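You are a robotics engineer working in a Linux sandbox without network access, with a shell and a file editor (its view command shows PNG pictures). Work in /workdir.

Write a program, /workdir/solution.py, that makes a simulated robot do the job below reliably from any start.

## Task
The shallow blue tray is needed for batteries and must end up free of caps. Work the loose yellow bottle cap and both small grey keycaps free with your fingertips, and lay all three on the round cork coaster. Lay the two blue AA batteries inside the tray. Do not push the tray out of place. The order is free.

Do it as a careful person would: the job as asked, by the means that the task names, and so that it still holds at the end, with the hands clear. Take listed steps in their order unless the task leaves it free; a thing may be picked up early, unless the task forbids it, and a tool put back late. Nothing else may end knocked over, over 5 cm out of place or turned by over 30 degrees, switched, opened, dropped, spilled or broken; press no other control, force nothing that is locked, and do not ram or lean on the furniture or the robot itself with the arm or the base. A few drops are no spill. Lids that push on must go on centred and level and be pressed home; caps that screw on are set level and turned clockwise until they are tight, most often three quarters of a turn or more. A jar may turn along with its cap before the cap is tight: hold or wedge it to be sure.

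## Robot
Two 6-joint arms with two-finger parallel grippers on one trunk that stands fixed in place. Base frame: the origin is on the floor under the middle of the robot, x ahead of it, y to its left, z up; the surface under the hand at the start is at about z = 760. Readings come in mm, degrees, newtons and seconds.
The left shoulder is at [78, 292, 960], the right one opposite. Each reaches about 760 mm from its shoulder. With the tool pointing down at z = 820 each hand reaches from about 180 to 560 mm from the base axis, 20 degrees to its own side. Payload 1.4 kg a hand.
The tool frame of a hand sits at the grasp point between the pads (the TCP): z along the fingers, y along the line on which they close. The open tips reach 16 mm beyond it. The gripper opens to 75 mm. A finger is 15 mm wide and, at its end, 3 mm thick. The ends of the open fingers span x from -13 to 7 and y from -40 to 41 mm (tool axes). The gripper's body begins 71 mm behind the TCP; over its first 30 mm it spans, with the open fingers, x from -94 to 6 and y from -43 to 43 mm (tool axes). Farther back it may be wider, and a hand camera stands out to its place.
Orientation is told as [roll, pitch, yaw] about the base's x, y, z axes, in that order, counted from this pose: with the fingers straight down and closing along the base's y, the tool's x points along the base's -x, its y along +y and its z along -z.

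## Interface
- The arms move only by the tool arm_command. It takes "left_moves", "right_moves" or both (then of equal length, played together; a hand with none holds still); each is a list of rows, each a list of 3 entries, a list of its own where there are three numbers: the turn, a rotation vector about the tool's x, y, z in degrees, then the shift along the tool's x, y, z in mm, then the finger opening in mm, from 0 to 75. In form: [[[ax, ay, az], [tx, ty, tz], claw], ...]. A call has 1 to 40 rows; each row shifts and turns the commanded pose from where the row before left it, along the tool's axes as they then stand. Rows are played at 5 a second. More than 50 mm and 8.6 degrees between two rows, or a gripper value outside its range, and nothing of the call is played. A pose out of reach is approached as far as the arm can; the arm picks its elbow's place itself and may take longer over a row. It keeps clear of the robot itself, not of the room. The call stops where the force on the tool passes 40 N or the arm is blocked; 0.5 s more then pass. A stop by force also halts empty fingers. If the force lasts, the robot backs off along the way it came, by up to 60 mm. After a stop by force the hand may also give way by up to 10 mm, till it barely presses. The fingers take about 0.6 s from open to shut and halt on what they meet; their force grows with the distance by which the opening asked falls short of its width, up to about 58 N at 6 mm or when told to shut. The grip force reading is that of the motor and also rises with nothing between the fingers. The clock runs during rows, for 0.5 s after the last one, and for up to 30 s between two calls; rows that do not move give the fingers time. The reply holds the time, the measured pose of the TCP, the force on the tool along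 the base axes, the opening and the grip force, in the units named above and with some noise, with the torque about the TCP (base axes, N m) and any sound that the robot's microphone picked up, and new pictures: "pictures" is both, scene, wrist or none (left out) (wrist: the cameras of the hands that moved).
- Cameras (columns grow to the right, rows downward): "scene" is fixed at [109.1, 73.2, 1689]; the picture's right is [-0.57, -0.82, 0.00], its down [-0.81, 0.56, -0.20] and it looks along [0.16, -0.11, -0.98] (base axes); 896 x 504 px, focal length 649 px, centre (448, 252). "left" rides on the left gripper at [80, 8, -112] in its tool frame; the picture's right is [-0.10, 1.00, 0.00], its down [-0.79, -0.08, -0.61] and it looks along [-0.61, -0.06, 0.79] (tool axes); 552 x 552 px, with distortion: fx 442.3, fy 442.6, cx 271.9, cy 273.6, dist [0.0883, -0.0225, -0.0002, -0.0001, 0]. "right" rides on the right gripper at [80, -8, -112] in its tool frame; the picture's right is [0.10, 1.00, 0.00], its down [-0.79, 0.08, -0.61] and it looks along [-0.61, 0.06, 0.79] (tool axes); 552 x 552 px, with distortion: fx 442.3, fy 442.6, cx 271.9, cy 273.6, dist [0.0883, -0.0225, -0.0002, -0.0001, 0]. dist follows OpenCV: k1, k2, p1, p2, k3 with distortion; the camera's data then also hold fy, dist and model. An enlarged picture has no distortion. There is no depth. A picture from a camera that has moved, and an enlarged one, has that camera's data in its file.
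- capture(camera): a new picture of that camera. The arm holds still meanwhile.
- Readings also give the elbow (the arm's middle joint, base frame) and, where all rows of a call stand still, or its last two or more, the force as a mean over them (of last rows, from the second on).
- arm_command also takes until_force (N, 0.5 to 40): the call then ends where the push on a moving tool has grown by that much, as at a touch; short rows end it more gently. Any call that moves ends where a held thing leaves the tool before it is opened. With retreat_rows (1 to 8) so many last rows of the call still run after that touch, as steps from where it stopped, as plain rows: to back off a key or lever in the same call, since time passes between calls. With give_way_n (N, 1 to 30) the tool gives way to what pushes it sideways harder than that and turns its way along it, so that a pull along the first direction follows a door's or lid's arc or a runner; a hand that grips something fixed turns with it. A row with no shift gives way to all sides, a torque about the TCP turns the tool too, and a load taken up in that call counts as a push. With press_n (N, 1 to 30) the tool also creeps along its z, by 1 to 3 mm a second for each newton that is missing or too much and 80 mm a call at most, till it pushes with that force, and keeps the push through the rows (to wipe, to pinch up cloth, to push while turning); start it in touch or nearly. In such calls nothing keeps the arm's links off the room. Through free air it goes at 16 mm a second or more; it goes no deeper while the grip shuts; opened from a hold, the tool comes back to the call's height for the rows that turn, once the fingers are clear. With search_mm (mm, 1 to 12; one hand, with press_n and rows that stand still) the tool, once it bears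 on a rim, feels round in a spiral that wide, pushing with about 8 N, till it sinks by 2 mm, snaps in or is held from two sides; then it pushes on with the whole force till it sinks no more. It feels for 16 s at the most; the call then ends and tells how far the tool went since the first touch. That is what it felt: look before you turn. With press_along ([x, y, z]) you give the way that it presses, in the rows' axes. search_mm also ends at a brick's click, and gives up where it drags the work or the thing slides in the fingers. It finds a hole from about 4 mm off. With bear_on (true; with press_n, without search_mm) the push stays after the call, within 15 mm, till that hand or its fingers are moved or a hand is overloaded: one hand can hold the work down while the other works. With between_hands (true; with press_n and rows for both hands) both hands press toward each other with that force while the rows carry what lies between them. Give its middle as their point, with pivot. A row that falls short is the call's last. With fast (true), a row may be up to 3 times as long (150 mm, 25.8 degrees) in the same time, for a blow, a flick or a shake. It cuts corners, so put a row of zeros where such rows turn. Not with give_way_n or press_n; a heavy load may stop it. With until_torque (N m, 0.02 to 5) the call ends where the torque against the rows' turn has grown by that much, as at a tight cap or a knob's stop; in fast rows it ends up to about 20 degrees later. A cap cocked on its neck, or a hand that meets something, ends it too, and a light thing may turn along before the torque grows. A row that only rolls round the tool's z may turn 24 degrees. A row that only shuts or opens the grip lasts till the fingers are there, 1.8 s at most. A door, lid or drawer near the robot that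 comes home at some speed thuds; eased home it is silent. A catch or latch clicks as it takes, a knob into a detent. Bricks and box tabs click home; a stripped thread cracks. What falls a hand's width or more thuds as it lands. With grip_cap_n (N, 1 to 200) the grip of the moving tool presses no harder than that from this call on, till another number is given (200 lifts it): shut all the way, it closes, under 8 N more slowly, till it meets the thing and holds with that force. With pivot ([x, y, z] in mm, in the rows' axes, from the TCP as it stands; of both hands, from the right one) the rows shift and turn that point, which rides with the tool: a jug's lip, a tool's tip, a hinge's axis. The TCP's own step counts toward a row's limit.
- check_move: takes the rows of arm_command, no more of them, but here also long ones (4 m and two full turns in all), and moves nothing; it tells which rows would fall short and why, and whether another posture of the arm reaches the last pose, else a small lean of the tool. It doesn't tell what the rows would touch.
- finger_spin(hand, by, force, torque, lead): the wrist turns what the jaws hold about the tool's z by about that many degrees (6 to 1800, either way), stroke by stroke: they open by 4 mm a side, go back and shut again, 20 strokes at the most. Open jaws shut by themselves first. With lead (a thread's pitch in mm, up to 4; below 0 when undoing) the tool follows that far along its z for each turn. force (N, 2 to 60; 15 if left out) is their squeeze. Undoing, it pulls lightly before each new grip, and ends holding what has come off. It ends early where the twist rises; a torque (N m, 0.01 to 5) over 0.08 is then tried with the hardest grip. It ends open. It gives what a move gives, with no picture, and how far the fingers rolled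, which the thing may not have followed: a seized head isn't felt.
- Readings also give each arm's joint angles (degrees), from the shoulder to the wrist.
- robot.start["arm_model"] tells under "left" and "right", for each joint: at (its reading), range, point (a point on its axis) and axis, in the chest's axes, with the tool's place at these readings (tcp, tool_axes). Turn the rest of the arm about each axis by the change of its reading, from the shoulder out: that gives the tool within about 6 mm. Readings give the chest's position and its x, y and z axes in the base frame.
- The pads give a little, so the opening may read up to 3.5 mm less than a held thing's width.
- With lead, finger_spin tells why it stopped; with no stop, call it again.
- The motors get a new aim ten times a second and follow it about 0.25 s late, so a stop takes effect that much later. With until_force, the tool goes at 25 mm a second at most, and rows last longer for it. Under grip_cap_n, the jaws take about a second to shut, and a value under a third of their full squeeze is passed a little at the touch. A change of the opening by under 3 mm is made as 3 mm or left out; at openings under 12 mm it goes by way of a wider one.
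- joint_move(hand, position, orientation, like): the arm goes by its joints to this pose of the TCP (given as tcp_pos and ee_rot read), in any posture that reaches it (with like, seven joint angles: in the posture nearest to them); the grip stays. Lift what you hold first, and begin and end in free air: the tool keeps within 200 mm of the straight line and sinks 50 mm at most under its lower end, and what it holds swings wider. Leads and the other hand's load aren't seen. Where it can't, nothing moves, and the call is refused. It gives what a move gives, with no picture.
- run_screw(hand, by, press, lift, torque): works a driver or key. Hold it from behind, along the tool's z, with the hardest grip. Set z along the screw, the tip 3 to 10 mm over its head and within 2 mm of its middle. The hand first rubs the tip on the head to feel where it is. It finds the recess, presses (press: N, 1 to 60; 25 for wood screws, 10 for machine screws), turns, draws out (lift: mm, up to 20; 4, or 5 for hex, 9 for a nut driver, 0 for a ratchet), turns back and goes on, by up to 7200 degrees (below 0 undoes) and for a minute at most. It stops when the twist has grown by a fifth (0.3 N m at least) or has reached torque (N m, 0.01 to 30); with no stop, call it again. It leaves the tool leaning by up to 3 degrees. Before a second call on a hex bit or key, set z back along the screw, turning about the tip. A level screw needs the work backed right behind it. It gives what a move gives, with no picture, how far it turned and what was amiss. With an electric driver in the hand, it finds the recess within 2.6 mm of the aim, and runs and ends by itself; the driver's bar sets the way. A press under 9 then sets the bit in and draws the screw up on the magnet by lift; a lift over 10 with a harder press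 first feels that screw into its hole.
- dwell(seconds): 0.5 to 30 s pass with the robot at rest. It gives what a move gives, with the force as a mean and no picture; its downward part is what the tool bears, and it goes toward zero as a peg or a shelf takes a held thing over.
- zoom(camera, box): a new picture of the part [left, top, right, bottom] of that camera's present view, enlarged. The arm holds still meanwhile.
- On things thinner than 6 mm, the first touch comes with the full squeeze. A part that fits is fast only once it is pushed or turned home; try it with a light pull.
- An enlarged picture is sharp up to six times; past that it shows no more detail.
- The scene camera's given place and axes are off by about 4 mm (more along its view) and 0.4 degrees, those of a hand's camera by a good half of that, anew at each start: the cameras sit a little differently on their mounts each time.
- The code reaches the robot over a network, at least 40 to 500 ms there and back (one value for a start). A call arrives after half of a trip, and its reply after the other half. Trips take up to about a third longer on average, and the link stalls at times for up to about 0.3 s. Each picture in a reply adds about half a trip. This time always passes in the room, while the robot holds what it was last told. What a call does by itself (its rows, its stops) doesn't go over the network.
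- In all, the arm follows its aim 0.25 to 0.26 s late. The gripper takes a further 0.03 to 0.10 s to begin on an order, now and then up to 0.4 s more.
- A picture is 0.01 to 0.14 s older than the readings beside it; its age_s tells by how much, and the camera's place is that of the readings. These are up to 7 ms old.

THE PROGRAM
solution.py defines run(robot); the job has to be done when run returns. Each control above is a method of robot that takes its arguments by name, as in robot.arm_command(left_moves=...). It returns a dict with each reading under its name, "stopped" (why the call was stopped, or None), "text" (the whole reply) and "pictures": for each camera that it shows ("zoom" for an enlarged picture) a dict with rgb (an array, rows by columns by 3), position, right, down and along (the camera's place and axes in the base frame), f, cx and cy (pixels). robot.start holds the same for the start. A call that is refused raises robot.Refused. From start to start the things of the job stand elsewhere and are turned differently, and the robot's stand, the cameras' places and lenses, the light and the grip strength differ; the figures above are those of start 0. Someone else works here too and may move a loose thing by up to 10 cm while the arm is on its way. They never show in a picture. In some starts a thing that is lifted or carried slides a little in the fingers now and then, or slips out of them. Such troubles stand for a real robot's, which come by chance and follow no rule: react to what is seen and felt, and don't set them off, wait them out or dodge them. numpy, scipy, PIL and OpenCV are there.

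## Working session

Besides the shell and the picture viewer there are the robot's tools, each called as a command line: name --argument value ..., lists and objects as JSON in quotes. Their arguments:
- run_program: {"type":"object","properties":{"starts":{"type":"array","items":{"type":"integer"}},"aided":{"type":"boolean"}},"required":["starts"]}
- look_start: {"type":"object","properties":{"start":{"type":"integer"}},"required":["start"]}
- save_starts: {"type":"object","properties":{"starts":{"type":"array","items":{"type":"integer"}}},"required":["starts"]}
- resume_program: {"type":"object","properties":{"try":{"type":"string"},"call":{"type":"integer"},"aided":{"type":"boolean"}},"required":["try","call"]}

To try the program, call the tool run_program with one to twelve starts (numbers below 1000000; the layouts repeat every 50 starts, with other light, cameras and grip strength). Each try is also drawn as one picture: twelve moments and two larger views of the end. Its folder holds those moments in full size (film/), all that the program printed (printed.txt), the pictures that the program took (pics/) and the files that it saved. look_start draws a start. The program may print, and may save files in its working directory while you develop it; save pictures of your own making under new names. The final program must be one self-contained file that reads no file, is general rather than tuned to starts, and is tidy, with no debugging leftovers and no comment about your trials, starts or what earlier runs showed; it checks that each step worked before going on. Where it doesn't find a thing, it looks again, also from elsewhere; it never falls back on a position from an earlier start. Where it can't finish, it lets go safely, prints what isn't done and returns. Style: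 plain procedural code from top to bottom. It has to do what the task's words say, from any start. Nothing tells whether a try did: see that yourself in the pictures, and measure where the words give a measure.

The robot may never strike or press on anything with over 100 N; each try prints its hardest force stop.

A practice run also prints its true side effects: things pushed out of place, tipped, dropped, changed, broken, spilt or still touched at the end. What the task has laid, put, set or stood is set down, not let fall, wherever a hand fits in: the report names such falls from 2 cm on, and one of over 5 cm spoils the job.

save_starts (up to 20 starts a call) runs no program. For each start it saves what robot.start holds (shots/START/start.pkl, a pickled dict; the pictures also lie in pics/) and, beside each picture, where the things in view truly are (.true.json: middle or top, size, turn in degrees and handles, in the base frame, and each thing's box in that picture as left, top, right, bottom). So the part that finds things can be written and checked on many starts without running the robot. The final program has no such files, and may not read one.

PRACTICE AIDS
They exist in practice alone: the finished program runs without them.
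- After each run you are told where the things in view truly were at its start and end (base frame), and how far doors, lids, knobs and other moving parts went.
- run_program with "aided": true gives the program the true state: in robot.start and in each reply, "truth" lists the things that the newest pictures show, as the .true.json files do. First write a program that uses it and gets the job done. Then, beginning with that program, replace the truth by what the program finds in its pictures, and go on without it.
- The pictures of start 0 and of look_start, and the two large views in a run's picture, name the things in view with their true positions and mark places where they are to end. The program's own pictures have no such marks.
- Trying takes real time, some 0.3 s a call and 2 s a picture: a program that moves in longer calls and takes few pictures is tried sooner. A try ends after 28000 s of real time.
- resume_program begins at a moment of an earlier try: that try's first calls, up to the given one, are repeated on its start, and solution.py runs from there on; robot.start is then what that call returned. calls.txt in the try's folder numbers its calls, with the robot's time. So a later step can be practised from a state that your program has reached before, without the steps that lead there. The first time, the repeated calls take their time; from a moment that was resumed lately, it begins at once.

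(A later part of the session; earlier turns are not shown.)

run_program --starts '[212,213,215,216,217]' --aided true

```text
start 212: the program ran to its end; ended at 352 s after 197 calls; force stops 0; side effects: none; picture: runs/025_start212/film.png
truly, at the start (base frame, mm): lid middle [450.0, 25.0, 770.0], turned -180.0 degrees; coaster middle [426.0, 266.0, 763.0], turned 97.0 degrees; spare w keycap middle [465.0, 78.0, 768.0], turned -180.0 degrees; spare a keycap middle [435.0, 78.0, 768.0], turned -180.0 degrees; alkaline battery middle [446.0, -72.0, 767.0], turned 112.0 degrees; battery tray top [450.0, 50.0, 763.0], turned -180.0 degrees; alkaline battery middle [374.0, -145.0, 767.0], turned 130.0 degrees; battery tray middle [450.0, 50.0, 767.0], turned -180.0 degrees; teal memory stick middle [564.0, -60.0, 764.0], turned -108.0 degrees; mobile phone middle [615.0, 87.0, 764.0], turned -156.0 degrees; orange memory stick middle [572.0, -22.0, 764.0], turned -76.0 degrees; remote dim key middle [582.0, -187.0, 771.0], slid to -0.0 (shut 0.0, open 2.0); light strip remote middle [590.0, -155.0, 765.0], turned -180.0 degrees; remote colour key middle [595.0, -157.0, 771.0], slid to -0.0 (shut 0.0, open 2.0); remote power key middle [607.0, -126.0, 771.0], slid to -0.0 (shut 0.0, open 2.0)
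truly, at the end (base frame, mm): lid middle [421.0, 285.0, 772.0], turned -95.0 degrees; coaster middle [426.0, 266.0, 763.0], turned 97.0 degrees; spare w keycap middle [414.0, 246.0, 770.0], turned 175.0 degrees; spare a keycap middle [439.0, 248.0, 770.0], turned 175.0 degrees; alkaline battery middle [448.0, 71.0, 771.0], turned 179.0 degrees; battery tray top [450.0, 50.0, 763.0], turned 180.0 degrees; alkaline battery middle [447.0, 17.0, 771.0], turned 180.0 degrees; battery tray middle [450.0, 50.0, 767.0], turned 180.0 degrees; remote dim key middle [582.0, -187.0, 771.0], slid to -0.0 (shut 0.0, open 2.0); light strip remote middle [590.0, -155.0, 765.0], turned -180.0 degrees; remote colour key middle [595.0, -157.0, 771.0], slid to -0.0 (shut 0.0, open 2.0); spare drive middle [610.0, -442.0, 763.0], turned 22.0 degrees
truly, parts that move: remote dim key slides from 0 (shut) to 2 (open) mm: -0 at the start, -0 to -0 on the way, -0 at the end; remote colour key slides from 0 (shut) to 2 (open) mm: -0 at the start, -0 to -0 on the way, -0 at the end; remote power key slides from 0 (shut) to 2 (open) mm: -0 at the start, -0 to -0 on the way, -0 at the end
Done.

start 213: the program ran to its end; ended at 313 s after 216 calls; force stops 0; side effects: none; picture: runs/025_start213/film.png
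truly, at the start (base frame, mm): lid middle [400.0, -25.0, 770.0], turned 180.0 degrees; coaster middle [283.0, 175.0, 763.0], turned 74.0 degrees; spare w keycap middle [415.0, 28.0, 768.0], turned 180.0 degrees; spare a keycap middle [385.0, 28.0, 768.0], turned 180.0 degrees; alkaline battery middle [462.0, -182.0, 767.0], turned 1.0 degrees; battery tray top [400.0, 0.0, 763.0], turned 180.0 degrees; alkaline battery middle [311.0, -173.0, 767.0], turned -121.0 degrees; battery tray middle [400.0, 0.0, 767.0], turned 180.0 degrees; mobile phone middle [565.0, 37.0, 764.0], turned -156.0 degrees; orange memory stick middle [522.0, -73.0, 764.0], turned -76.0 degrees; teal memory stick middle [514.0, -110.0, 764.0], turned -108.0 degrees; remote dim key middle [532.0, -238.0, 771.0], slid to -0.0 (shut 0.0, open 2.0); light strip remote middle [540.0, -205.0, 765.0], turned 180.0 degrees; remote colour key middle [545.0, -207.0, 771.0], slid to -0.0 (shut 0.0, open 2.0); remote power key middle [557.0, -176.0, 771.0], slid to -0.0 (shut 0.0, open 2.0); sponge middle [700.0, 5.0, 776.0]
truly, at the end (base frame, mm): lid middle [270.0, 196.0, 772.0], turned -119.0 degrees; coaster middle [283.0, 175.0, 763.0], turned 74.0 degrees; spare w keycap middle [308.0, 176.0, 770.0], turned 153.0 degrees; spare a keycap middle [271.0, 157.0, 770.0], turned 151.0 degrees; alkaline battery middle [401.0, 21.0, 771.0], turned -1.0 degrees; battery tray top [400.0, 0.0, 763.0], turned 180.0 degrees; alkaline battery middle [398.0, -21.0, 771.0], turned 180.0 degrees; remote dim key middle [532.0, -238.0, 771.0], slid to -0.0 (shut 0.0, open 2.0); light strip remote middle [540.0, -205.0, 765.0], turned 180.0 degrees; remote colour key middle [545.0, -207.0, 771.0], slid to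 -0.0 (shut 0.0, open 2.0); remote power key middle [557.0, -176.0, 771.0], slid to -0.0 (shut 0.0, open 2.0); teal memory stick middle [514.0, -110.0, 764.0], turned -108.0 degrees; battery tray middle [400.0, 0.0, 767.0], turned 180.0 degrees; spare drive middle [559.0, -493.0, 763.0], turned 22.0 degrees; orange memory stick middle [522.0, -73.0, 764.0], turned -76.0 degrees
truly, parts that move: remote dim key slides from 0 (shut) to 2 (open) mm: -0 at the start, -0 to -0 on the way, -0 at the end; remote colour key slides from 0 (shut) to 2 (open) mm: -0 at the start, -0 to -0 on the way, -0 at the end; remote power key slides from 0 (shut) to 2 (open) mm: -0 at the start, -0 to -0 on the way, -0 at the end
Done.

start 215: the program ran to its end; ended at 394 s after 207 calls; force stops 0; side effects: none; picture: runs/025_start215/film.png
truly, at the start (base frame, mm): lid middle [400.0, -25.0, 770.0], turned 180.0 degrees; coaster middle [369.0, 148.0, 763.0], turned 173.0 degrees; spare w keycap middle [415.0, 28.0, 768.0], turned 180.0 degrees; spare a keycap middle [385.0, 28.0, 768.0], turned 180.0 degrees; alkaline battery middle [471.0, 4.0, 767.0], turned -78.0 degrees; battery tray top [400.0, 0.0, 763.0], turned 180.0 degrees; alkaline battery middle [403.0, -228.0, 767.0], turned 12.0 degrees; battery tray middle [400.0, 0.0, 767.0], turned 180.0 degrees; mobile phone middle [565.0, 37.0, 764.0], turned -156.0 degrees; teal memory stick middle [514.0, -110.0, 764.0], turned -108.0 degrees; orange memory stick middle [522.0, -73.0, 764.0], turned -76.0 degrees; remote dim key middle [532.0, -238.0, 771.0], slid to -0.0 (shut 0.0, open 2.0); remote colour key middle [545.0, -207.0, 771.0], slid to -0.0 (shut 0.0, open 2.0); light strip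 remote middle [540.0, -205.0, 765.0], turned 180.0 degrees; remote power key middle [557.0, -176.0, 771.0], slid to -0.0 (shut 0.0, open 2.0); microfibre cloth middle [643.0, 345.0, 763.0], its own corners [[749.0, 480.0, 763.0], [511.0, 451.0, 763.0], [536.0, 210.0, 764.0], [779.0, 238.0, 764.0]], 100% lying open
truly, at the end (base frame, mm): lid middle [356.0, 168.0, 772.0], turned -118.0 degrees; coaster middle [369.0, 148.0, 763.0], turned 173.0 degrees; spare w keycap middle [389.0, 150.0, 770.0], turned 154.0 degrees; spare a keycap middle [359.0, 131.0, 770.0], turned 154.0 degrees; alkaline battery middle [399.0, -23.0, 771.0], turned 180.0 degrees; battery tray top [400.0, 0.0, 763.0], turned 180.0 degrees; alkaline battery middle [403.0, 24.0, 771.0], turned 0.0 degrees; remote dim key middle [532.0, -238.0, 771.0], slid to -0.0 (shut 0.0, open 2.0); remote colour key middle [545.0, -207.0, 771.0], slid to -0.0 (shut 0.0, open 2.0); light strip remote middle [540.0, -205.0, 765.0], turned 180.0 degrees; remote power key middle [557.0, -176.0, 771.0], slid to -0.0 (shut 0.0, open 2.0); teal memory stick middle [514.0, -110.0, 764.0], turned -108.0 degrees; battery tray middle [400.0, 0.0, 767.0], turned 180.0 degrees; orange memory stick middle [522.0, -73.0, 764.0], turned -76.0 degrees
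truly, parts that move: remote dim key slides from 0 (shut) to 2 (open) mm: -0 at the start, -0 to -0 on the way, -0 at the end; remote colour key slides from 0 (shut) to 2 (open) mm: -0 at the start, -0 to -0 on the way, -0 at the end; remote power key slides from 0 (shut) to 2 (open) mm: -0 at the start, -0 to -0 on the way, -0 at the end
Done.

start 216: the program ran to its end; ended at 387 s after 190 calls; force stops 0; side effects: none; picture: runs/025_start216/film.png
truly, at the start (base frame, mm): lid middle [450.0, -25.0, 770.0], turned 180.0 degrees; coaster middle [399.0, 240.0, 763.0], turned -156.0 degrees; spare w keycap middle [465.0, 28.0, 768.0], turned 180.0 degrees; spare a keycap middle [435.0, 28.0, 768.0], turned 180.0 degrees; alkaline battery middle [374.0, -100.0, 767.0], turned 114.0 degrees; battery tray top [450.0, 0.0, 763.0], turned 180.0 degrees; alkaline battery middle [318.0, -117.0, 767.0], turned -53.0 degrees; battery tray middle [450.0, 0.0, 767.0], turned 180.0 degrees; mobile phone middle [615.0, 37.0, 764.0], turned -156.0 degrees; spare drive middle [609.0, -493.0, 763.0], turned 22.0 degrees; orange memory stick middle [572.0, -73.0, 764.0], turned -76.0 degrees; teal memory stick middle [564.0, -110.0, 764.0], turned -108.0 degrees; remote dim key middle [582.0, -238.0, 771.0], slid to -0.0 (shut 0.0, open 2.0)
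truly, at the end (base frame, mm): lid middle [389.0, 258.0, 772.0], turned -98.0 degrees; coaster middle [399.0, 240.0, 763.0], turned -156.0 degrees; spare w keycap middle [422.0, 240.0, 770.0], turned 170.0 degrees; spare a keycap middle [386.0, 223.0, 770.0], turned 126.0 degrees; alkaline battery middle [447.0, 23.0, 771.0], turned -179.0 degrees; battery tray top [450.0, 0.0, 763.0], turned 180.0 degrees; alkaline battery middle [449.0, -26.0, 771.0], turned 0.0 degrees; remote dim key middle [582.0, -238.0, 771.0], slid to -0.0 (shut 0.0, open 2.0); light strip remote middle [590.0, -205.0, 765.0], turned 180.0 degrees; remote colour key middle [595.0, -207.0, 771.0], slid to -0.0 (shut 0.0, open 2.0); battery tray middle [450.0, 0.0, 767.0], turned 180.0 degrees
truly, parts that move: remote dim key slides from 0 (shut) to 2 (open) mm: -0 at the start, -0 to -0 on the way, -0 at the end; remote colour key slides from 0 (shut) to 2 (open) mm: -0 at the start, -0 to -0 on the way, -0 at the end; remote power key slides from 0 (shut) to 2 (open) mm: -0 at the start, -0 to -0 on the way, -0 at the end
Done.

start 217: the program ran to its end; ended at 360 s after 274 calls; force stops 0; side effects: none; picture: runs/025_start217/film.png
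truly, at the start (base frame, mm): lid middle [400.0, -25.0, 770.0], turned 180.0 degrees; coaster middle [293.0, 90.0, 763.0], turned -89.0 degrees; spare w keycap middle [415.0, 28.0, 768.0], turned 180.0 degrees; spare a keycap middle [385.0, 28.0, 768.0], turned 180.0 degrees; alkaline battery middle [308.0, -46.0, 767.0], turned 96.0 degrees; battery tray top [400.0, 0.0, 763.0], turned 180.0 degrees; alkaline battery middle [337.0, -211.0, 767.0], turned -173.0 degrees; remote dim key middle [532.0, -238.0, 771.0], slid to -0.0 (shut 0.0, open 2.0); teal memory stick middle [514.0, -110.0, 764.0], turned -108.0 degrees; light strip remote middle [540.0, -205.0, 765.0], turned 180.0 degrees; remote colour key middle [545.0, -207.0, 771.0], slid to -0.0 (shut 0.0, open 2.0); battery tray middle [400.0, 0.0, 767.0], turned 180.0 degrees; remote power key middle [557.0, -176.0, 771.0], slid to -0.0 (shut 0.0, open 2.0); orange memory stick middle [522.0, -73.0, 764.0], turned -76.0 degrees; mobile phone middle [565.0, 37.0, 764.0], turned -156.0 degrees; wireless charging pad middle [672.0, -150.0, 764.0], turned 180.0 degrees
truly, at the end (base frame, mm): lid middle [281.0, 110.0, 772.0], turned -133.0 degrees; coaster middle [293.0, 90.0, 763.0], turned -89.0 degrees; spare w keycap middle [316.0, 93.0, 770.0], turned -133.0 degrees; spare a keycap middle [281.0, 69.0, 770.0], turned 139.0 degrees; alkaline battery middle [406.0, 21.0, 771.0], turned 1.0 degrees; battery tray top [402.0, 0.0, 763.0], turned -180.0 degrees; alkaline battery middle [403.0, -22.0, 771.0], turned -179.0 degrees; remote dim key middle [532.0, -238.0, 771.0], slid to -0.0 (shut 0.0, open 2.0); light strip remote middle [540.0, -205.0, 765.0], turned 180.0 degrees; remote colour key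 middle [545.0, -207.0, 771.0], slid to -0.0 (shut 0.0, open 2.0); remote power key middle [557.0, -176.0, 771.0], slid to -0.0 (shut 0.0, open 2.0); teal memory stick middle [514.0, -110.0, 764.0], turned -108.0 degrees; battery tray middle [402.0, 0.0, 767.0], turned -180.0 degrees; orange memory stick middle [522.0, -73.0, 764.0], turned -76.0 degrees; spare drive middle [559.0, -493.0, 763.0], turned 22.0 degrees
truly, parts that move: remote dim key slides from 0 (shut) to 2 (open) mm: -0 at the start, -0 to -0 on the way, -0 at the end; remote colour key slides from 0 (shut) to 2 (open) mm: -0 at the start, -0 to -0 on the way, -0 at the end; remote power key slides from 0 (shut) to 2 (open) mm: -0 at the start, -0 to -0 on the way, -0 at the end
Done.
```

```bash
cd /workdir; python dev/sm.py '025*' | cut -c1-700
```

```text
025:212 V40 | capl5 g31.1/9.2 r31.1/13.7 i | keyl5 g15.1/8.4 r15.1/12.7 i i | keyl19 g15.6/7.4 r15.6/10.6 i | batr26 g13.4/-0.6 STOP@23(SHIFT) r13.4/13.3 i | batr12 g13.4/-1.0 r13.4/8.3 i Lbat | batr26 X@34 | batr26 g13.6/6.9 r13.6/8.3 i i i
025:213 V36 | capl5 g31.0/9.8 r31.0/13.8 i | keyl5 g15.5/7.9 r15.5/11.1 i | keyl19 g16.5/5.7 r16.5/10.2 i | batr5 g13.9/-1.8 r13.9/7.4 i | batr5 g13.9/-1.1 STOP@27(SHIFT) r13.5/13.2 i | batr5 g13.9/8.6 r13.9/11.3 i i
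025:215 V39 | capl5 g31.1/8.5 r31.1/11.9 i | keyl19 g16.4/6.1 r16.4/9.8 i | keyl5 g15.4/8.6 r15.4/11.7 i | batr12 g13.6/4.4 STOP@22(SHIFT) r13.6/13.7 i | batr5 g13.6/-1.0 r13.6/7.6 i | batr5 g13.6/9.1 r13.6/10.4 i | batr5 g13.6/9.6 r13.6/9.7 i i 
    bat: @0[471,4,767] @0[403,-228,767] @30[403,24,771] @34[394,-23,771] @38[399,-23,771]
025:216 V36 | capl19 g30.8/10.6 r30.8/13.6 i | keyl19 g16.4/6.2 r16.4/9.1 i | keyl5 g16.4/7.0 r16.4/9.1 i | batr12 g13.7/-0.3 STOP@23(SHIFT) r13.7/12.6 i | batr5 g13.7/-0.9 r13.7/6.2 i | batr12 X@31 | batr12 g13.7/10.3 r13.7/12.4 i i
025:217 V40 | capl5 g31.0/11.0 r31.0/13.5 i | keyl19 X@13 i | keyl5 g15.6/7.7 r14.9/10.5 i | keyl12 g14.9/9.0 r25.0/9.1 g16.6/6.8 r16.6/9.9 i | batr33 g13.4/0.3 r13.4/7.3 i | batr5 g13.7/-1.8 STOP@30(SHIFT) r13.7/11.5 i | batr40 g13.9/6.3 r13.7/7.3 i i i tray@23[2, 0, 0] 
    w k: @0[415,28,768] @13[409,-31,768] @24[316,93,770]
```

```bash
cd /workdir && ls && cat dev/build.sh && wc -l src/*.py && cat src/a_geometry.py src/b_vision.py
```

```text
dev
pics
runs
shots
solution.py
src
start0
cd /workdir
python - "$1" <<'P'
import sys,glob
s='\n\n\n'.join(open(f).read().strip('\n') for f in sorted(glob.glob('src/*.py')))+'\n'
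if sys.argv[1]!='final': s+=open('dev/hook.py').read()
open('solution.py','w').write(s)
P
  225 src/a_geometry.py
  451 src/b_vision.py
  114 src/c_motion.py
  233 src/d_survey.py
  122 src/e_plan.py
  168 src/f_job.py
 1313 total
"""Moves the bottle cap and both keycaps from the blue tray to the cork coaster, then lays both batteries in the tray.

The scene camera tells roughly where things are, and the hand cameras place them exactly. The tray's rim serves as the
gauge for each arm's joint offsets, and the fingertips as the gauge for each hand camera's mount.
Units are mm, degrees and newtons. A thing's pose is (x, y, yaw) on the desk; a hand's pose is (position, tool axes).
"""
from functools import lru_cache
from heapq import heappop, heappush
from itertools import product

import cv2
import numpy as np
from scipy.optimize import least_squares
from scipy.spatial.transform import Rotation

DESK = 760.0
FLOOR = {'desk': DESK, 'tray': DESK + 3.6, 'coaster': DESK + 6.0}
TRAY_WALL = 4.5
PLAN_LEVEL = DESK + 9.0
BATTERY_RADIUS = 7.2
BAND = 11.6
SLEEVE = 37.5
SLEEVE_RADIUS = 6.8
WOOD = np.array([215.0, 170.0, 100.0])
CORK_TINT = np.array([1.0, -1.37, 0.4])

# Length, width, height and corner radius of each kind of thing, and how many of it there are.
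SIZE = {'tray': (75.0, 110.0, 14.0, 6.0), 'coaster': (100.0, 100.0, 6.0, 50.0), 'cap': (31.5, 31.5, 13.0, 15.75),
        'battery': (50.5, 14.4, 14.4, 1.0), 'keycap': (18.0, 18.0, 9.0, 1.0)}
COUNT = {'tray': 1, 'coaster': 1, 'cap': 1, 'battery': 2, 'keycap': 2}
GOAL = {'cap': 'coaster', 'keycap': 'coaster', 'battery': 'tray'}

# A finger's cross-sections from the tip up: z, front x, back x and thickness in the tool frame.
FINGER = np.array([[16.0, 6.0, -6.0, 2.8], [-11.7, 6.6, -27.8, 7.2], [-60.0, 7.5, -68.0, 26.5]])
GRIP_POINT = np.array([2.0, 0.0, 13.0])
GRIP_FORCE = 14.0
RELEASE_GAP = 3.5
AMPLE_ROOM = 7.0
TIP_GAP = 3.9
TOP_WIDTH = {'cap': 31.5, 'keycap': 13.0, 'battery': 14.4}
KEYCAP_TAPER = 0.53
FIRM_WIDTH = 16.0
APPROACH = 55.0
HOVER = 20.0
CARRY = 26.0
LEANS = (5, 12, 19, 26, 33, 40)

FINGERS_DOWN = np.diag([-1.0, 1.0, -1.0])
JOINTS = [0, 1, 3, 4, 5, 6]
FAST, STEADY, SLOW = 45.0, 25.0, 8.0
FRICTION_LAG = np.array([0.15, 0.68, 0.45, 0.33, 0.2, 0.22])
OFFSET_SPREAD = np.array([1.0, 1.5, 2.0, 2.5, 1.5, 3.0])
TCP_SPREAD = 7.0
NEAR_BODY = 335.0
ELBOW_UP = np.array([0.0, 45.0, 80.0, 35.0, 90.0, 0.0])
JOINT_MARGIN = np.array([[10, 10], [10, 10], [27, 12], [12, 14], [25, 25], [10, 10]])


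# ---------------------------------------------------------------- geometry

def rotation(vector):
    return cv2.Rodrigues(np.radians(np.array(vector, float)))[0]


def tool_axes(yaw, lean=0.0, roll=0.0):
    """Fingers down, with their tips leaning forward by lean and to the left by roll, all turned by yaw."""
    return rotation([0, 0, yaw]) @ rotation([roll, 0, 0]) @ rotation([0, -lean, 0]) @ FINGERS_DOWN


def turn_between(axes, other):
    """The rotation vector, in the first axes, that leads to the other ones."""
    return Rotation.from_matrix(axes.T @ other).as_rotvec(degrees=True)


def raised(pose, height):
    return pose[0] + [0, 0, height], pose[1]


def apart(a, b):
    return float(np.hypot(a[0] - b[0], a[1] - b[1]))


def alike(pose, other):
    """Whether two poses of a hand are nearly the same, their height apart."""
    return apart(pose[0], other[0]) < 7 and np.trace(pose[1].T @ other[1]) > 1 + 2 * np.cos(np.radians(5))


def wrapped(angle, period=360.0):
    return (angle + period / 2) % period - period / 2


def turned(thing, yaw):
    """By how much a thing is turned from a yaw, its symmetry allowed for."""
    period = {'keycap': 90, 'battery': 180}.get(thing['kind'])
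    return abs(wrapped(thing['pose'][2] - yaw, period)) if period else 0.0


def to_world(pose, points, foot=0.0):
    return np.asarray(points, float) @ rotation([0, 0, pose[2]]).T + [pose[0], pose[1], foot]


def to_local(pose, points):
    return (np.asarray(points, float)[..., :2] - pose[:2]) @ rotation([0, 0, pose[2]])[:2, :2]


def box_distance(points, half, radius):
    """Signed distance of points from a rounded box about the origin; below zero inside."""
    beyond = np.abs(points) - (np.asarray(half) - radius)
    return np.linalg.norm(np.maximum(beyond, 0), axis=-1) + np.minimum(beyond.max(axis=-1), 0) - radius


def distance_from(thing, points):
    length, width, _, radius = SIZE[thing['kind']]
    return box_distance(to_local(thing['pose'], points), (length / 2, width / 2), radius)


def contour(kind, z=0.0, inset=0.0):
    """A thing's outline at one height, in its own frame."""
    length, width, _, radius = SIZE[kind]
    angles = np.radians((np.linspace(0, 90, 7) + 90 * np.arange(4)[:, None]).ravel())
    corners = np.repeat([[1, 1], [-1, 1], [-1, -1], [1, -1]], 7, axis=0)
    radius = max(radius - inset, 1.0)
    points = corners * (np.array([length, width]) / 2 - inset - radius) + radius * np.c_[np.cos(angles), np.sin(angles)]
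    return np.c_[points, np.full(len(points), z)]


def solid(kind):
    """Points whose convex hull is the thing."""
    if kind == 'battery':
        length, width = SIZE[kind][:2]
        return np.array([(x, width / 2 * np.cos(angle), width / 2 * (1 + np.sin(angle)))
                         for x in np.linspace(-length / 2, length / 2, 7) for angle in np.radians(range(0, 360, 45))])
    layers = {'tray': [(14, 1), (13.7, 0.3), (13, 0), (0, 0)], 'cap': [(13, 2.8), (12.2, 0.9), (10.2, 0), (0, 0)],
              'keycap': [(9, 2.7), (0, 0.3)], 'coaster': [(6, 0), (0, 0)]}
    return np.vstack([contour(kind, z, inset) for z, inset in layers[kind]])


def finger_points(opening, side, levels, across=2):
    """Points on the inner and outer face of one finger at the given tool z levels."""
    points = []
    for z in levels:
        front, back, thickness = (np.interp(-z, -FINGER[:, 0], FINGER[:, k]) for k in (1, 2, 3))
        points += [(x, side * (opening / 2 + y), z) for x in np.linspace(front, back, across) for y in (0, thickness)]
    return np.array(points)


# ---------------------------------------------------------------- kinematics

def make_arm(start, name):
    model = start['arm_model'][name]
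    part = {key: np.array(model[key], float)[JOINTS] for key in ('at', 'range', 'point', 'axis')}
    arm = {'name': name, 'zero': part['at'], 'range': part['range'], 'points': part['point'],
           'axes': part['axis'] / np.linalg.norm(part['axis'], axis=1, keepdims=True),
           'chest': np.array(start['chest position'], float), 'tcp': np.array(model['tcp'], float),
           'tool': Rotation.from_matrix(np.transpose(model['tool_axes'])).as_matrix(),
           'offsets': np.zeros(6), 'mount': np.zeros(3), 'sag': np.zeros(6),
           'side': 1 if name == 'left' else -1, 'opening': 75.0, 'load': None, 'parked': False, 'gauged': False,
           'mount_gauged': False}
    take_readings(arm, start)
    shift = forward(arm, ELBOW_UP)[2][:3] / TCP_SPREAD
    arm['doubt'] = np.linalg.inv(np.diag(OFFSET_SPREAD ** -2) + shift.T @ shift)
    arm['aim'] = arm['joints']
    return arm


def take_readings(arm, reply):
    name = arm['name']
    axes = Rotation.from_euler('xyz', reply[name + '_ee_rot'], degrees=True).as_matrix() @ FINGERS_DOWN
    read = np.array(reply[name + '_tcp_pos'], float), axes
    arm['joints'] = inverse(arm, read, np.array(reply[name + '_joint angles'], float)[JOINTS])[0]
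    arm['width'] = reply[name + '_width']
    arm['lift_force'] = reply[name + '_contact_force'][2]


def forward(arm, joints):
    """The TCP's position, the tool's axes, and the TCP's shift and turn for a degree of each joint."""
    turn, shift, axes, points = np.eye(3), arm['chest'], [], []
    for axis, point, angle in zip(arm['axes'], arm['points'], joints - arm['zero']):
        axes.append(turn @ axis)
        points.append(turn @ point + shift)
        step = rotation(axis * angle)
        shift = shift + turn @ (point - step @ point)
        turn = turn @ step
    position = turn @ arm['tcp'] + shift
    return position, turn @ arm['tool'], np.hstack([np.radians(np.cross(axes, position - points)), axes]).T


def inverse(arm, pose, joints):
    """Joint angles for a pose, and whether they reach it."""
    weight = np.array([1, 1, 1, 3.5, 3.5, 3.5])
    for _ in range(30):
        position, axes, jacobian = forward(arm, joints)
        error = weight * np.r_[pose[0] - position, axes @ turn_between(axes, pose[1])]
        if np.linalg.norm(error) < 0.02:
            return joints, True
        jacobian = weight[:, None] * jacobian
        step = np.linalg.solve(jacobian.T @ jacobian + 0.01 * np.eye(6), jacobian.T @ error)
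        joints = joints + step * min(1.0, 25 / np.abs(step).max())
    return joints, False


def hand_pose(arm):
    """Where the hand truly is: the readings, corrected by the joint offsets."""
    return forward(arm, arm['joints'] + arm['offsets'])[:2]


def bearing(arm, point):
    """The direction of a point from the arm's first axis."""
    way = np.asarray(point)[:2] - (arm['chest'] + arm['points'][0])[:2]
    return np.degrees(np.arctan2(way[1], way[0]))


def joints_for(arm, pose):
    """Elbow-up joint angles for a pose, and whether they reach it."""
    way = bearing(arm, pose[0])
    twist = wrapped(np.degrees(np.arctan2(-pose[1][0, 1], pose[1][1, 1])) - way)
    return inverse(arm, pose, ELBOW_UP + [-arm['side'] * way, 0, 0, 0, 0, arm['side'] * twist])


def strain(arm, pose):
    """What it costs to take a pose: a stretched arm moves coarsely, and a pose out of reach costs without end."""
    joints, reached = joints_for(arm, pose)
    joints = joints - arm['offsets']
    spare = np.c_[joints - arm['range'][:, 0], arm['range'][:, 1] - joints]
    return 0.1 * max(0.0, 55 - joints[2]) if reached and (spare > JOINT_MARGIN).all() else np.inf
# ---------------------------------------------------------------- cameras

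def make_camera(picture):
    return {'position': np.array(picture['position'], float),
            'axes': np.array([picture['right'], picture['down'], picture['along']], float),
            'focal': np.array([picture['f'], picture.get('fy', picture['f'])]),
            'centre': np.array([picture['cx'], picture['cy']]), 'bend': picture.get('dist', (0.0, 0.0))[:2]}


def project(camera, points):
    seen = (points - camera['position']) @ camera['axes'].T
    flat = seen[..., :2] / np.maximum(seen[..., 2:], 1.0)
    square = np.minimum((flat ** 2).sum(axis=-1, keepdims=True), 1.5)
    return flat * (1 + camera['bend'][0] * square + camera['bend'][1] * square ** 2) * camera['focal'] + camera['centre']


def camera_on_tool(arm, picture):
    """A hand camera's place in its tool's frame."""
    position, axes, _ = forward(arm, arm['joints'])
    camera = make_camera(picture)
    return dict(camera, position=(camera['position'] - position) @ axes + arm['mount'], axes=camera['axes'] @ axes)


def camera_in_world(arm, on_tool, offsets):
    position, axes, _ = forward(arm, arm['joints'] + offsets)
    return dict(on_tool, position=position + axes @ on_tool['position'], axes=on_tool['axes'] @ axes.T)


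def sample(image, pixels, outside=np.nan):
    pixels = pixels.astype(np.float32)
    return cv2.remap(image, pixels[..., 0], pixels[..., 1], cv2.INTER_LINEAR, borderValue=(outside,) * 3)


def blur(image, sigma):
    return cv2.GaussianBlur(image.astype(np.float32), (0, 0), sigma)


def disc(diameter):
    return cv2.getStructuringElement(cv2.MORPH_ELLIPSE, (int(diameter) | 1,) * 2)


def ramp(values, zero, one):
    return np.clip((values - zero) / (one - zero), 0, 1)


def blueness(rgb):
    return (rgb[..., 2] - rgb[..., 0]) / (rgb[..., 2] + rgb[..., 0] + 10)


def wood_colour(rgb):
    """The desk's colour where it is lit, by which a camera's pictures are balanced."""
    pixels = blur(rgb, 1.5).reshape(-1, 3)
    pixels = pixels[(blueness(pixels) < -0.23) & (pixels[:, 0] < 252) & (pixels[:, 1] > 0.65 * pixels[:, 0])]
    if len(pixels) < 1000:
        return WOOD
    return np.median(pixels[pixels[:, 1] >= np.median(pixels[:, 1])], axis=0)


def hand_mask(arm, on_tool, shape):
    """Where a hand hides the desk from its own camera."""
    parts = [finger_points(arm['width'], side, FINGER[k:k + 2, 0]) for side in (-1, 1) for k in (0, 1)]
    if arm['load']:
        parts.append(arm['load']['hull'])
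    mask = np.zeros(shape, np.uint8)
    for part in parts:
        cv2.fillConvexPoly(mask, cv2.convexHull(project(on_tool, part).round().astype(np.int32)), 1)
    mask[int(0.75 * shape[0]):] = 1
    return cv2.dilate(mask, np.ones((9, 9), np.uint8))


def arms_mask(arms, camera, shape):
    """Where the arms may hide the desk from the scene camera."""
    mask = np.zeros(shape, np.uint8)
    for arm in arms:
        position, axes = hand_pose(arm)
        for z in np.linspace(-220, -25, 8):
            centre = position + axes @ [-30, 0, z]
            depth = (centre - camera['position']) @ camera['axes'][2]
            if depth > 100:
                pixel = project(camera, centre).round().astype(int).tolist()
                cv2.circle(mask, pixel, int(65 * camera['focal'][0] / depth), 1, -1)
    return mask


def make_view(picture, camera, hidden, middle, span):
    """A colour-balanced picture of a part of the desk, with a map for each kind of thing of what looks like it."""
    sharp = blur(picture['rgb'] * (WOOD / wood_colour(picture['rgb'])), 0.8)
    rgb = blur(sharp, 0.8)
    blue = blueness(rgb)
    green_red = (rgb[..., 1] + 3) / (rgb[..., 0] + 3)
    green_blue = (rgb[..., 1] + 3) / (rgb[..., 2] + 3)
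    red = (np.log((rgb + 5) / (WOOD + 5)) @ CORK_TINT).astype(np.float32)
    red -= np.median(np.r_[red[(blue < -0.25) & (rgb[..., 1] > 50)], 0])
    maps = {'tray': ramp(blue, -0.15, 0.05) * ramp(green_blue, 1.3, 1.12) * ramp(green_blue, 0.7, 0.82),
            'coaster': ramp(blue, -0.2, -0.28) * ramp(red, 0.03, 0.055) * ramp(red, 0.25, 0.18),
            'cap': ramp(green_blue, 2.0, 2.6) * ramp(green_red, 0.58, 0.66),
            'battery': ramp(blue, -0.03, 0.09) * ramp(green_blue, 0.92, 0.76),
            'keycap': ramp(blue, -0.3, -0.2) * ramp(blue, 0.1, 0.0) * ramp(rgb[..., 1], 150, 110)}
    maps['ground'] = np.maximum(maps['tray'], ramp(blue, -0.2, -0.28) * ramp(rgb[..., 1], 35, 60))
    yellow = ramp(green_blue, 2.4, 4.2)
    laden = cv2.dilate(np.maximum(yellow, maps['keycap']), disc(5))
    return {'camera': camera, 'sharp': sharp, 'blue': blue, 'red': red, 'yellow': yellow, 'laden': laden, 'maps': maps,
            'clear': (1 - hidden).astype(np.float32), 'middle': middle, 'span': span}


def hand_view(arm, picture):
    on_tool = camera_on_tool(arm, picture)
    camera = camera_in_world(arm, on_tool, arm['offsets'])
    position, axes = hand_pose(arm)
    middle = position + axes[:, 2] * (DESK - position[2]) / axes[2, 2]
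< truncated lines 358-397 >
...f things of one kind, by matching their footprint on a plan of the desk."""
    cell = 1.25
    xs, ys = (np.arange(middle - half, middle + half, cell) for middle, half in zip(view['middle'], view['span']))
    level = DESK + 3 if kind == 'coaster' else PLAN_LEVEL
    grid = np.stack(np.meshgrid(xs, ys, [level], indexing='ij'), axis=-1)[:, :, 0]
    pixels = project(view['camera'], grid)
    clear = sample(view['clear'], pixels, 0.0) > 0.99
    ground = sample(view['maps']['ground'], pixels, 0.0) * clear
    length, width, _, radius = SIZE[kind]
    length = SLEEVE if kind == 'battery' else length
    likeness = sample(view['maps'][kind], pixels, 0.0) * clear
    if kind == 'coaster':
        clear &= sample(view['laden'], pixels, 0.0) < 0.5
    holes = {'battery': 7, 'keycap': 7, 'tray': 36}.get(kind, 0)
    likeness = cv2.morphologyEx(likeness, cv2.MORPH_CLOSE, disc(holes / cell))
    likeness = without_large_patches(likeness, min(width, 30) / cell, length * width / cell ** 2)
    likeness = np.where(clear, likeness, 0.45 if kind == 'coaster' else 0.2).astype(np.float32)

    def zones(pose, points):
        edge = box_distance(to_local(pose, points), (length / 2, width / 2), radius)
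        return edge < 0, (edge > 2) & (edge < 8)

    extent = int(0.7 * max(length, width) / cell) + 6
    steps = np.arange(-extent, extent + 1) * cell
    patch = np.stack(np.meshgrid(steps, steps, indexing='ij'), axis=-1)
    yaws = {'tray': np.arange(-90, 90, 6), 'battery': np.arange(-90, 90, 12)}.get(kind, [0])
    matches = []
    for yaw in yaws:
        inside, around = zones(np.array([0, 0, yaw]), patch)
        matches.append(cv2.filter2D(likeness, -1, inside / inside.sum() - around / around.sum()))
    match, best_yaw = np.max(matches, axis=0), np.argmax(matches, axis=0)
    found = []
    while len(found) < COUNT[kind] + 3 and match.max() > 0.25:
        peak = np.unravel_index(match.argmax(), match.shape)
        thing = {'kind': kind, 'pose': np.r_[grid[peak][:2], yaws[best_yaw[peak]]], 'rests_on': 'desk'}
        inside, around = zones(thing['pose'], grid)
        score = likeness[inside & clear].sum() / ((inside & clear).sum() + 1) - likeness[around].mean()
        edge = distance_from(thing, grid)
        alone = ground[(edge > 5) & (edge < 10)].mean()
        found.append(dict(thing, score=float(score), alone=float(alone), seen=seen_share(view, thing)))
        match[edge < 0.35 * width] = 0
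    return found


def silhouette(camera, points):
    """Samples of a convex body's outline: its points in space, and the outward directions in the picture."""
    pixels = project(camera, points)
    hull = cv2.convexHull(pixels.astype(np.float32), returnPoints=False)[:, 0]
    samples, normals = [], []
    for a, b in zip(hull, np.roll(hull, -1)):
        run = pixels[b] - pixels[a]
        length = np.linalg.norm(run)
        normal = np.array([run[1], -run[0]]) / (length + 1e-9)
        normal *= np.sign(normal @ (pixels[a] - pixels.mean(axis=0)))
        count = int(length / 3 + 0.6)
        for share in (np.arange(count) + 0.5) / max(count, 1):
            samples.append(points[a] + share * (points[b] - points[a]))
            normals.append(normal)
    return np.reshape(samples, (-1, 3)), np.reshape(normals, (-1, 2))


def trace_edges(view, likeness, pixels, normals, reach):
    """The edge along each normal, where the likeness drops: its pixel, and whether there is one."""
    def along(image, shifts):
        return sample(image, pixels[:, None] + normals[:, None] * shifts[..., None])

    shifts = np.arange(-reach - 2.5, reach + 2.6, 0.5)
    profile = along(likeness, shifts)
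    drop = np.nan_to_num(profile[:, :-10] - profile[:, 10:]) * (1 - 0.3 * (shifts[5:-5] / reach) ** 2)
    rough = shifts[5:-5][drop.argmax(axis=1)]
    near = np.arange(-3, 3.1, 0.25)
    colours = np.nan_to_num(along(view['sharp'], rough[:, None] + near))
    change = colours[:, -1] - colours[:, 0]
    change -= 0.75 * change.mean(axis=1, keepdims=True)
    slope = np.diff((colours * change[:, None]).sum(axis=2), axis=1)
    slope = np.maximum(slope - 0.5 * slope.max(axis=1, keepdims=True), 0)
    exact = rough + slope @ (near[1:] - 0.125) / (slope.sum(axis=1) + 1e-9)
    return pixels + normals * exact[:, None], drop.max(axis=1) > 0.3


def fit_outline(view, likeness, camera, outline, guess, spread, reaches):
    """Fits a model to the edges in a picture.

    camera(values) is the camera in the model's frame, and outline(values) gives samples of the model and their normals.
    The values are held to the guess by the matrix spread. Gives the values, their covariance, and the number of samples
    that lie on an edge with their share of those in view.
    """
    values, doubt, hits, share = guess, spread @ spread.T, 0, 0.0
    for reach in reaches:
        samples, normals = outline(values)
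        if len(samples) < 8:
            return guess, doubt, 0, 0.0
        pixels = project(camera(values), samples)
        in_view = np.isfinite(sample(likeness, pixels[None])[0])
        edges, traced = trace_edges(view, likeness, pixels, normals, reach)
        if traced.sum() < 8:
            return guess, doubt, 0, 0.0
        samples, normals, edges = samples[traced], normals[traced], edges[traced]

        def misfit(scaled):
            miss = ((project(camera(guess + spread @ scaled), samples) - edges) * normals).sum(axis=1) / (reach / 5)
            return np.r_[np.sign(miss) * np.sqrt(np.log1p(miss ** 2)), scaled]

        fit = least_squares(misfit, np.linalg.solve(spread, values - guess), method='lm', max_nfev=300)
        values = guess + spread @ fit.x
        doubt = spread @ np.linalg.inv(fit.jac.T @ fit.jac) @ spread.T
        hits = int((np.abs(fit.fun[:len(samples)]) < 1.3).sum())
        share = hits / max(in_view.sum(), 1)
    return values, doubt, hits, share


def visible(view, likeness):
    return np.where(view['clear'] > 0, likeness, np.nan).astype(np.float32)


def shifted(camera, pose, foot):
    """The camera as it stands in a thing's own frame."""
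    turn = rotation([0, 0, pose[2]])
    return dict(camera, position=(camera['position'] - [pose[0], pose[1], foot]) @ turn, axes=camera['axes'] @ turn)


def gauge_mount(arm, view):
    """Finds by the fingertips how the hand camera sits on its mount."""
    likeness = 2 * (view['blue'] - np.log(view['sharp'][..., 1] + 5))
    likeness[view['blue'] > 0.03] = np.nan

    def camera(shift):
        return dict(view['on_tool'], position=view['on_tool']['position'] + shift)

    def outline(shift):
        parts = [silhouette(camera(shift), finger_points(arm['width'], side, FINGER[:2, 0])) for side in (-1, 1)]
        samples, normals = (np.vstack(part) for part in zip(*parts))
        return samples[samples[:, 2] > 0], normals[samples[:, 2] > 0]

    shift, _, hits, share = fit_outline(view, likeness, camera, outline, np.zeros(3), 3.0 * np.eye(3), (16, 8, 4))
    if hits > 50 and share > 0.8:
        arm['mount'] = arm['mount'] + shift
        arm['mount_gauged'] = True


def gauge_on_tray(arm, view, guesses, yaw_spread):
    """Fits the tray's rim and the arm's joint offsets together. Gives the tray's pose, or None if no guess fits."""
    def camera(values):
        return shifted(camera_in_world(arm, view['on_tool'], values[3:]), values[:3], DESK)

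    def outline(values):
        samples, normals = silhouette(camera(values), solid('tray'))
        return samples[samples[:, 2] > 9], normals[samples[:, 2] > 9]

    def surprise(fit):
        return np.linalg.norm(np.linalg.solve(spread[3:, 3:], fit[0][3:] - arm['offsets']))

    spread = np.diag([15.0, 15.0, yaw_spread, 0, 0, 0, 0, 0, 0])
    spread[3:, 3:] = np.linalg.cholesky(arm['doubt'] + 0.07 ** 2 * np.eye(6))
    likeness = visible(view, ramp(view['blue'], -0.15, 0.05))
    fits = [fit_outline(view, likeness, camera, outline, np.r_[guess, arm['offsets']], spread, (24, 12, 5, 3))
            for guess in guesses]
    fits = [fit for fit in fits if fit[2] >= 45 and fit[3] >= 0.7 and surprise(fit) < 7]
    if not fits:
        return None
    values, doubt, _, _ = min(fits, key=surprise)
    arm['offsets'], arm['doubt'] = values[3:], doubt[3:, 3:]
    view['camera'] = camera_in_world(arm, view['on_tool'], arm['offsets'])
    return values[:3]


def closeness(view, thing):
    """How many times larger a thing looks than from the usual distance."""
    return max(1.0, 220 / np.linalg.norm(view['camera']['position'] - [*thing['pose'][:2], DESK]))


def fit_coaster(view, thing):
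    """Fits the coaster's rim, and gives the share of it that shows."""
    def camera(place):
        return shifted(view['camera'], np.r_[place, 0.0], DESK)

    def outline(place):
        return silhouette(camera(place), solid('coaster'))

    likeness = visible(view, np.where(view['laden'] < 0.5, ramp(blur(view['red'], 1.0), -0.01, 0.1), np.nan))
    place, _, hits, share = fit_outline(view, likeness, camera, outline, thing['pose'][:2], 8.0 * np.eye(2),
                                        closeness(view, thing) * np.array([18, 9, 7]))
    thing['pose'] = np.r_[place, 0.0]
    return share * (hits > 30)


def fit_cap(view, thing):
    """Fits the outline of the bottle cap or a keycap, and gives the share of it that shows."""
    kind = thing['kind']
    if kind == 'keycap':
        likeness = view['maps'][kind] - 0.8 * np.log(view['sharp'].max(axis=2) + 5)
    else:
        likeness = ramp(view['blue'], 0.1, -0.3) if thing['rests_on'] == 'tray' else view['yellow']
    if thing['rests_on'] == 'tray':
        likeness = np.where(view['over_rim'], likeness, np.nan)

    def camera(pose):
        return shifted(view['camera'], pose, FLOOR[thing['rests_on']])

    def outline(pose):
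        return silhouette(camera(pose), solid(kind))

    reaches = [9 * closeness(view, thing), 5, 4]
    fits = [fit_outline(view, visible(view, likeness), camera, outline, np.r_[thing['pose'][:2], yaw],
                        np.diag([5.0, 5.0, 25.0 if kind == 'keycap' else 0.1]), reaches)
            for yaw in ((0, 30, 60) if kind == 'keycap' else (0,))]
    thing['pose'], _, _, share = max(fits, key=lambda fit: fit[2])
    return share


def sleeve_frame(camera):
    """For a camera in a battery's frame: the ways from the axis toward the camera and square to that."""
    toward = camera['position'] * [0, 1, 1]
    toward /= np.linalg.norm(toward)
    return toward, np.cross(toward, [1, 0, 0])


def obliquity(camera):
    """For a camera in a battery's frame: the tangent of the angle by which it looks along the axis."""
    return camera['position'][0] / np.linalg.norm(camera['position'][1:])


def lengthwise(camera, along, lines):
    """The pixels of lines along a battery. Each line is given by its offset from the axis, in radii."""
    return project(camera, along[:, None] * [1, 0, 0] + BATTERY_RADIUS * lines[:, None])


def top_lines(camera):
    toward, across = sleeve_frame(camera)
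    angles = np.radians(np.linspace(-40, 40, 9))[:, None]
    return np.cos(angles) * toward + np.sin(angles) * across


def sleeve_middle(view, camera):
    """How far along a battery's axis the middle of its blue sleeve lies."""
    along = np.arange(-50, 50.1, 0.5)
    pixels = lengthwise(camera, along, top_lines(camera))
    sleeve = np.percentile(sample(view['maps']['battery'], pixels, 0.0), 70, axis=0)
    offset = np.abs(along[:, None] - along) - SLEEVE / 2
    match = ((offset < 0) * 1.0 - ((offset > 0) & (offset < 6))) @ sleeve
    return along[np.argmax(np.where(np.abs(along) < 19, match, -np.inf))]


def band_ahead(view, camera, middle):
    """Above zero if a battery's silver band seems to lie ahead of its sleeve, below zero if behind it.

    The end toward the camera counts for less, since its bare face looks like a band, too.
    """
    toward, across = sleeve_frame(camera)
    metal = []
    for side in (-1, 1):
        along = middle + side * (SLEEVE / 2 + np.arange(2.5, 10, 0.5))
        top = sample(view['blue'], lengthwise(camera, along, top_lines(camera)), 1.0)
        beside = sample(view['blue'], lengthwise(camera, along, toward + np.outer([-1.6, 1.6], across)), 1.0)
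        stands_out = ramp(np.abs(top[:, None] - beside).min(axis=1), 0, 0.07)
        metal.append(((top > -0.3) & (top < 0.1)).mean() + stands_out.mean())
    return metal[1] - metal[0] - 0.65 * np.clip(obliquity(camera), -1, 1)


def fit_battery(view, thing):
    """Fits the flanks of a battery's sleeve, then finds its middle. Gives the share of the flanks that shows."""
    def camera(pose):
        return shifted(view['camera'], pose, FLOOR[thing['rests_on']] + BATTERY_RADIUS)

    def outline(pose):
        seen_from = camera(pose)
        across = sleeve_frame(seen_from)[1]
        sides = np.repeat([-1, 1], 21)[:, None]
        samples = np.tile(np.linspace(-13, 13, 21), 2)[:, None] * [1, 0, 0] + sides * SLEEVE_RADIUS * across
        run = project(seen_from, samples + [1, 0, 0]) - project(seen_from, samples)
        normals = run[:, ::-1] * [1, -1] / np.linalg.norm(run, axis=1, keepdims=True)
        outward = project(seen_from, samples + sides * across) - project(seen_from, samples)
        return samples, normals * np.sign((normals * outward).sum(axis=1, keepdims=True))

    likeness = view['maps']['battery'] if thing['rests_on'] == 'tray' else ramp(view['blue'], -0.3, -0.05)
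    pose, _, _, share = fit_outline(view, visible(view, likeness), camera, outline, thing['pose'],
                                    np.diag([3.0, 3.0, 15.0]), closeness(view, thing) * np.array([10, 7, 6]))
    axis = rotation([0, 0, pose[2]])[:, 0]
    middle = sleeve_middle(view, camera(pose))
    before = sum(other['band'] @ axis for other in view['batteries'] if apart(other['pose'], pose) < 20)
    ahead = band_ahead(view, camera(pose), middle) + 0.7 * before
    thing.update(pose=pose + (middle + np.copysign(BAND / 2, ahead)) * axis, band=ahead * axis)
    return share


def fit_held_battery(view, load):
    """Finds how a battery sits in the fingers along its axis, by the near edge of its sleeve.

    That holds only for one that is level, as from the desk, and is not seen end on.
    """
    battery, on_tool = load['thing'], view['on_tool']
    turn = rotation([0, 0, battery['pose'][2]])
    axes = load['taken_at'][1].T @ turn
    place = on_tool['position'] - load['hull'].mean(axis=0)
    camera = dict(on_tool, position=place @ axes, axes=on_tool['axes'] @ axes)
    facing = np.sign(camera['position'][0])
    edge = facing * SLEEVE / 2 - np.copysign(BAND / 2, battery['band'] @ turn[:, 0])
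    shifts = -facing * np.arange(-20, 20.1, 0.5)
    blue = np.median(sample(view['blue'], lengthwise(camera, edge + shifts, top_lines(camera)), 0.0), axis=0)
    step = np.convolve(blue, np.repeat([1, 0, -1], [8, 1, 8]) / 8, 'valid')
    if step.max() > 0.35 and battery['rests_on'] == 'desk' and abs(obliquity(camera)) < 2.4:
        load['hull'] += shifts[8 + step.argmax()] * axes[:, 0]
```

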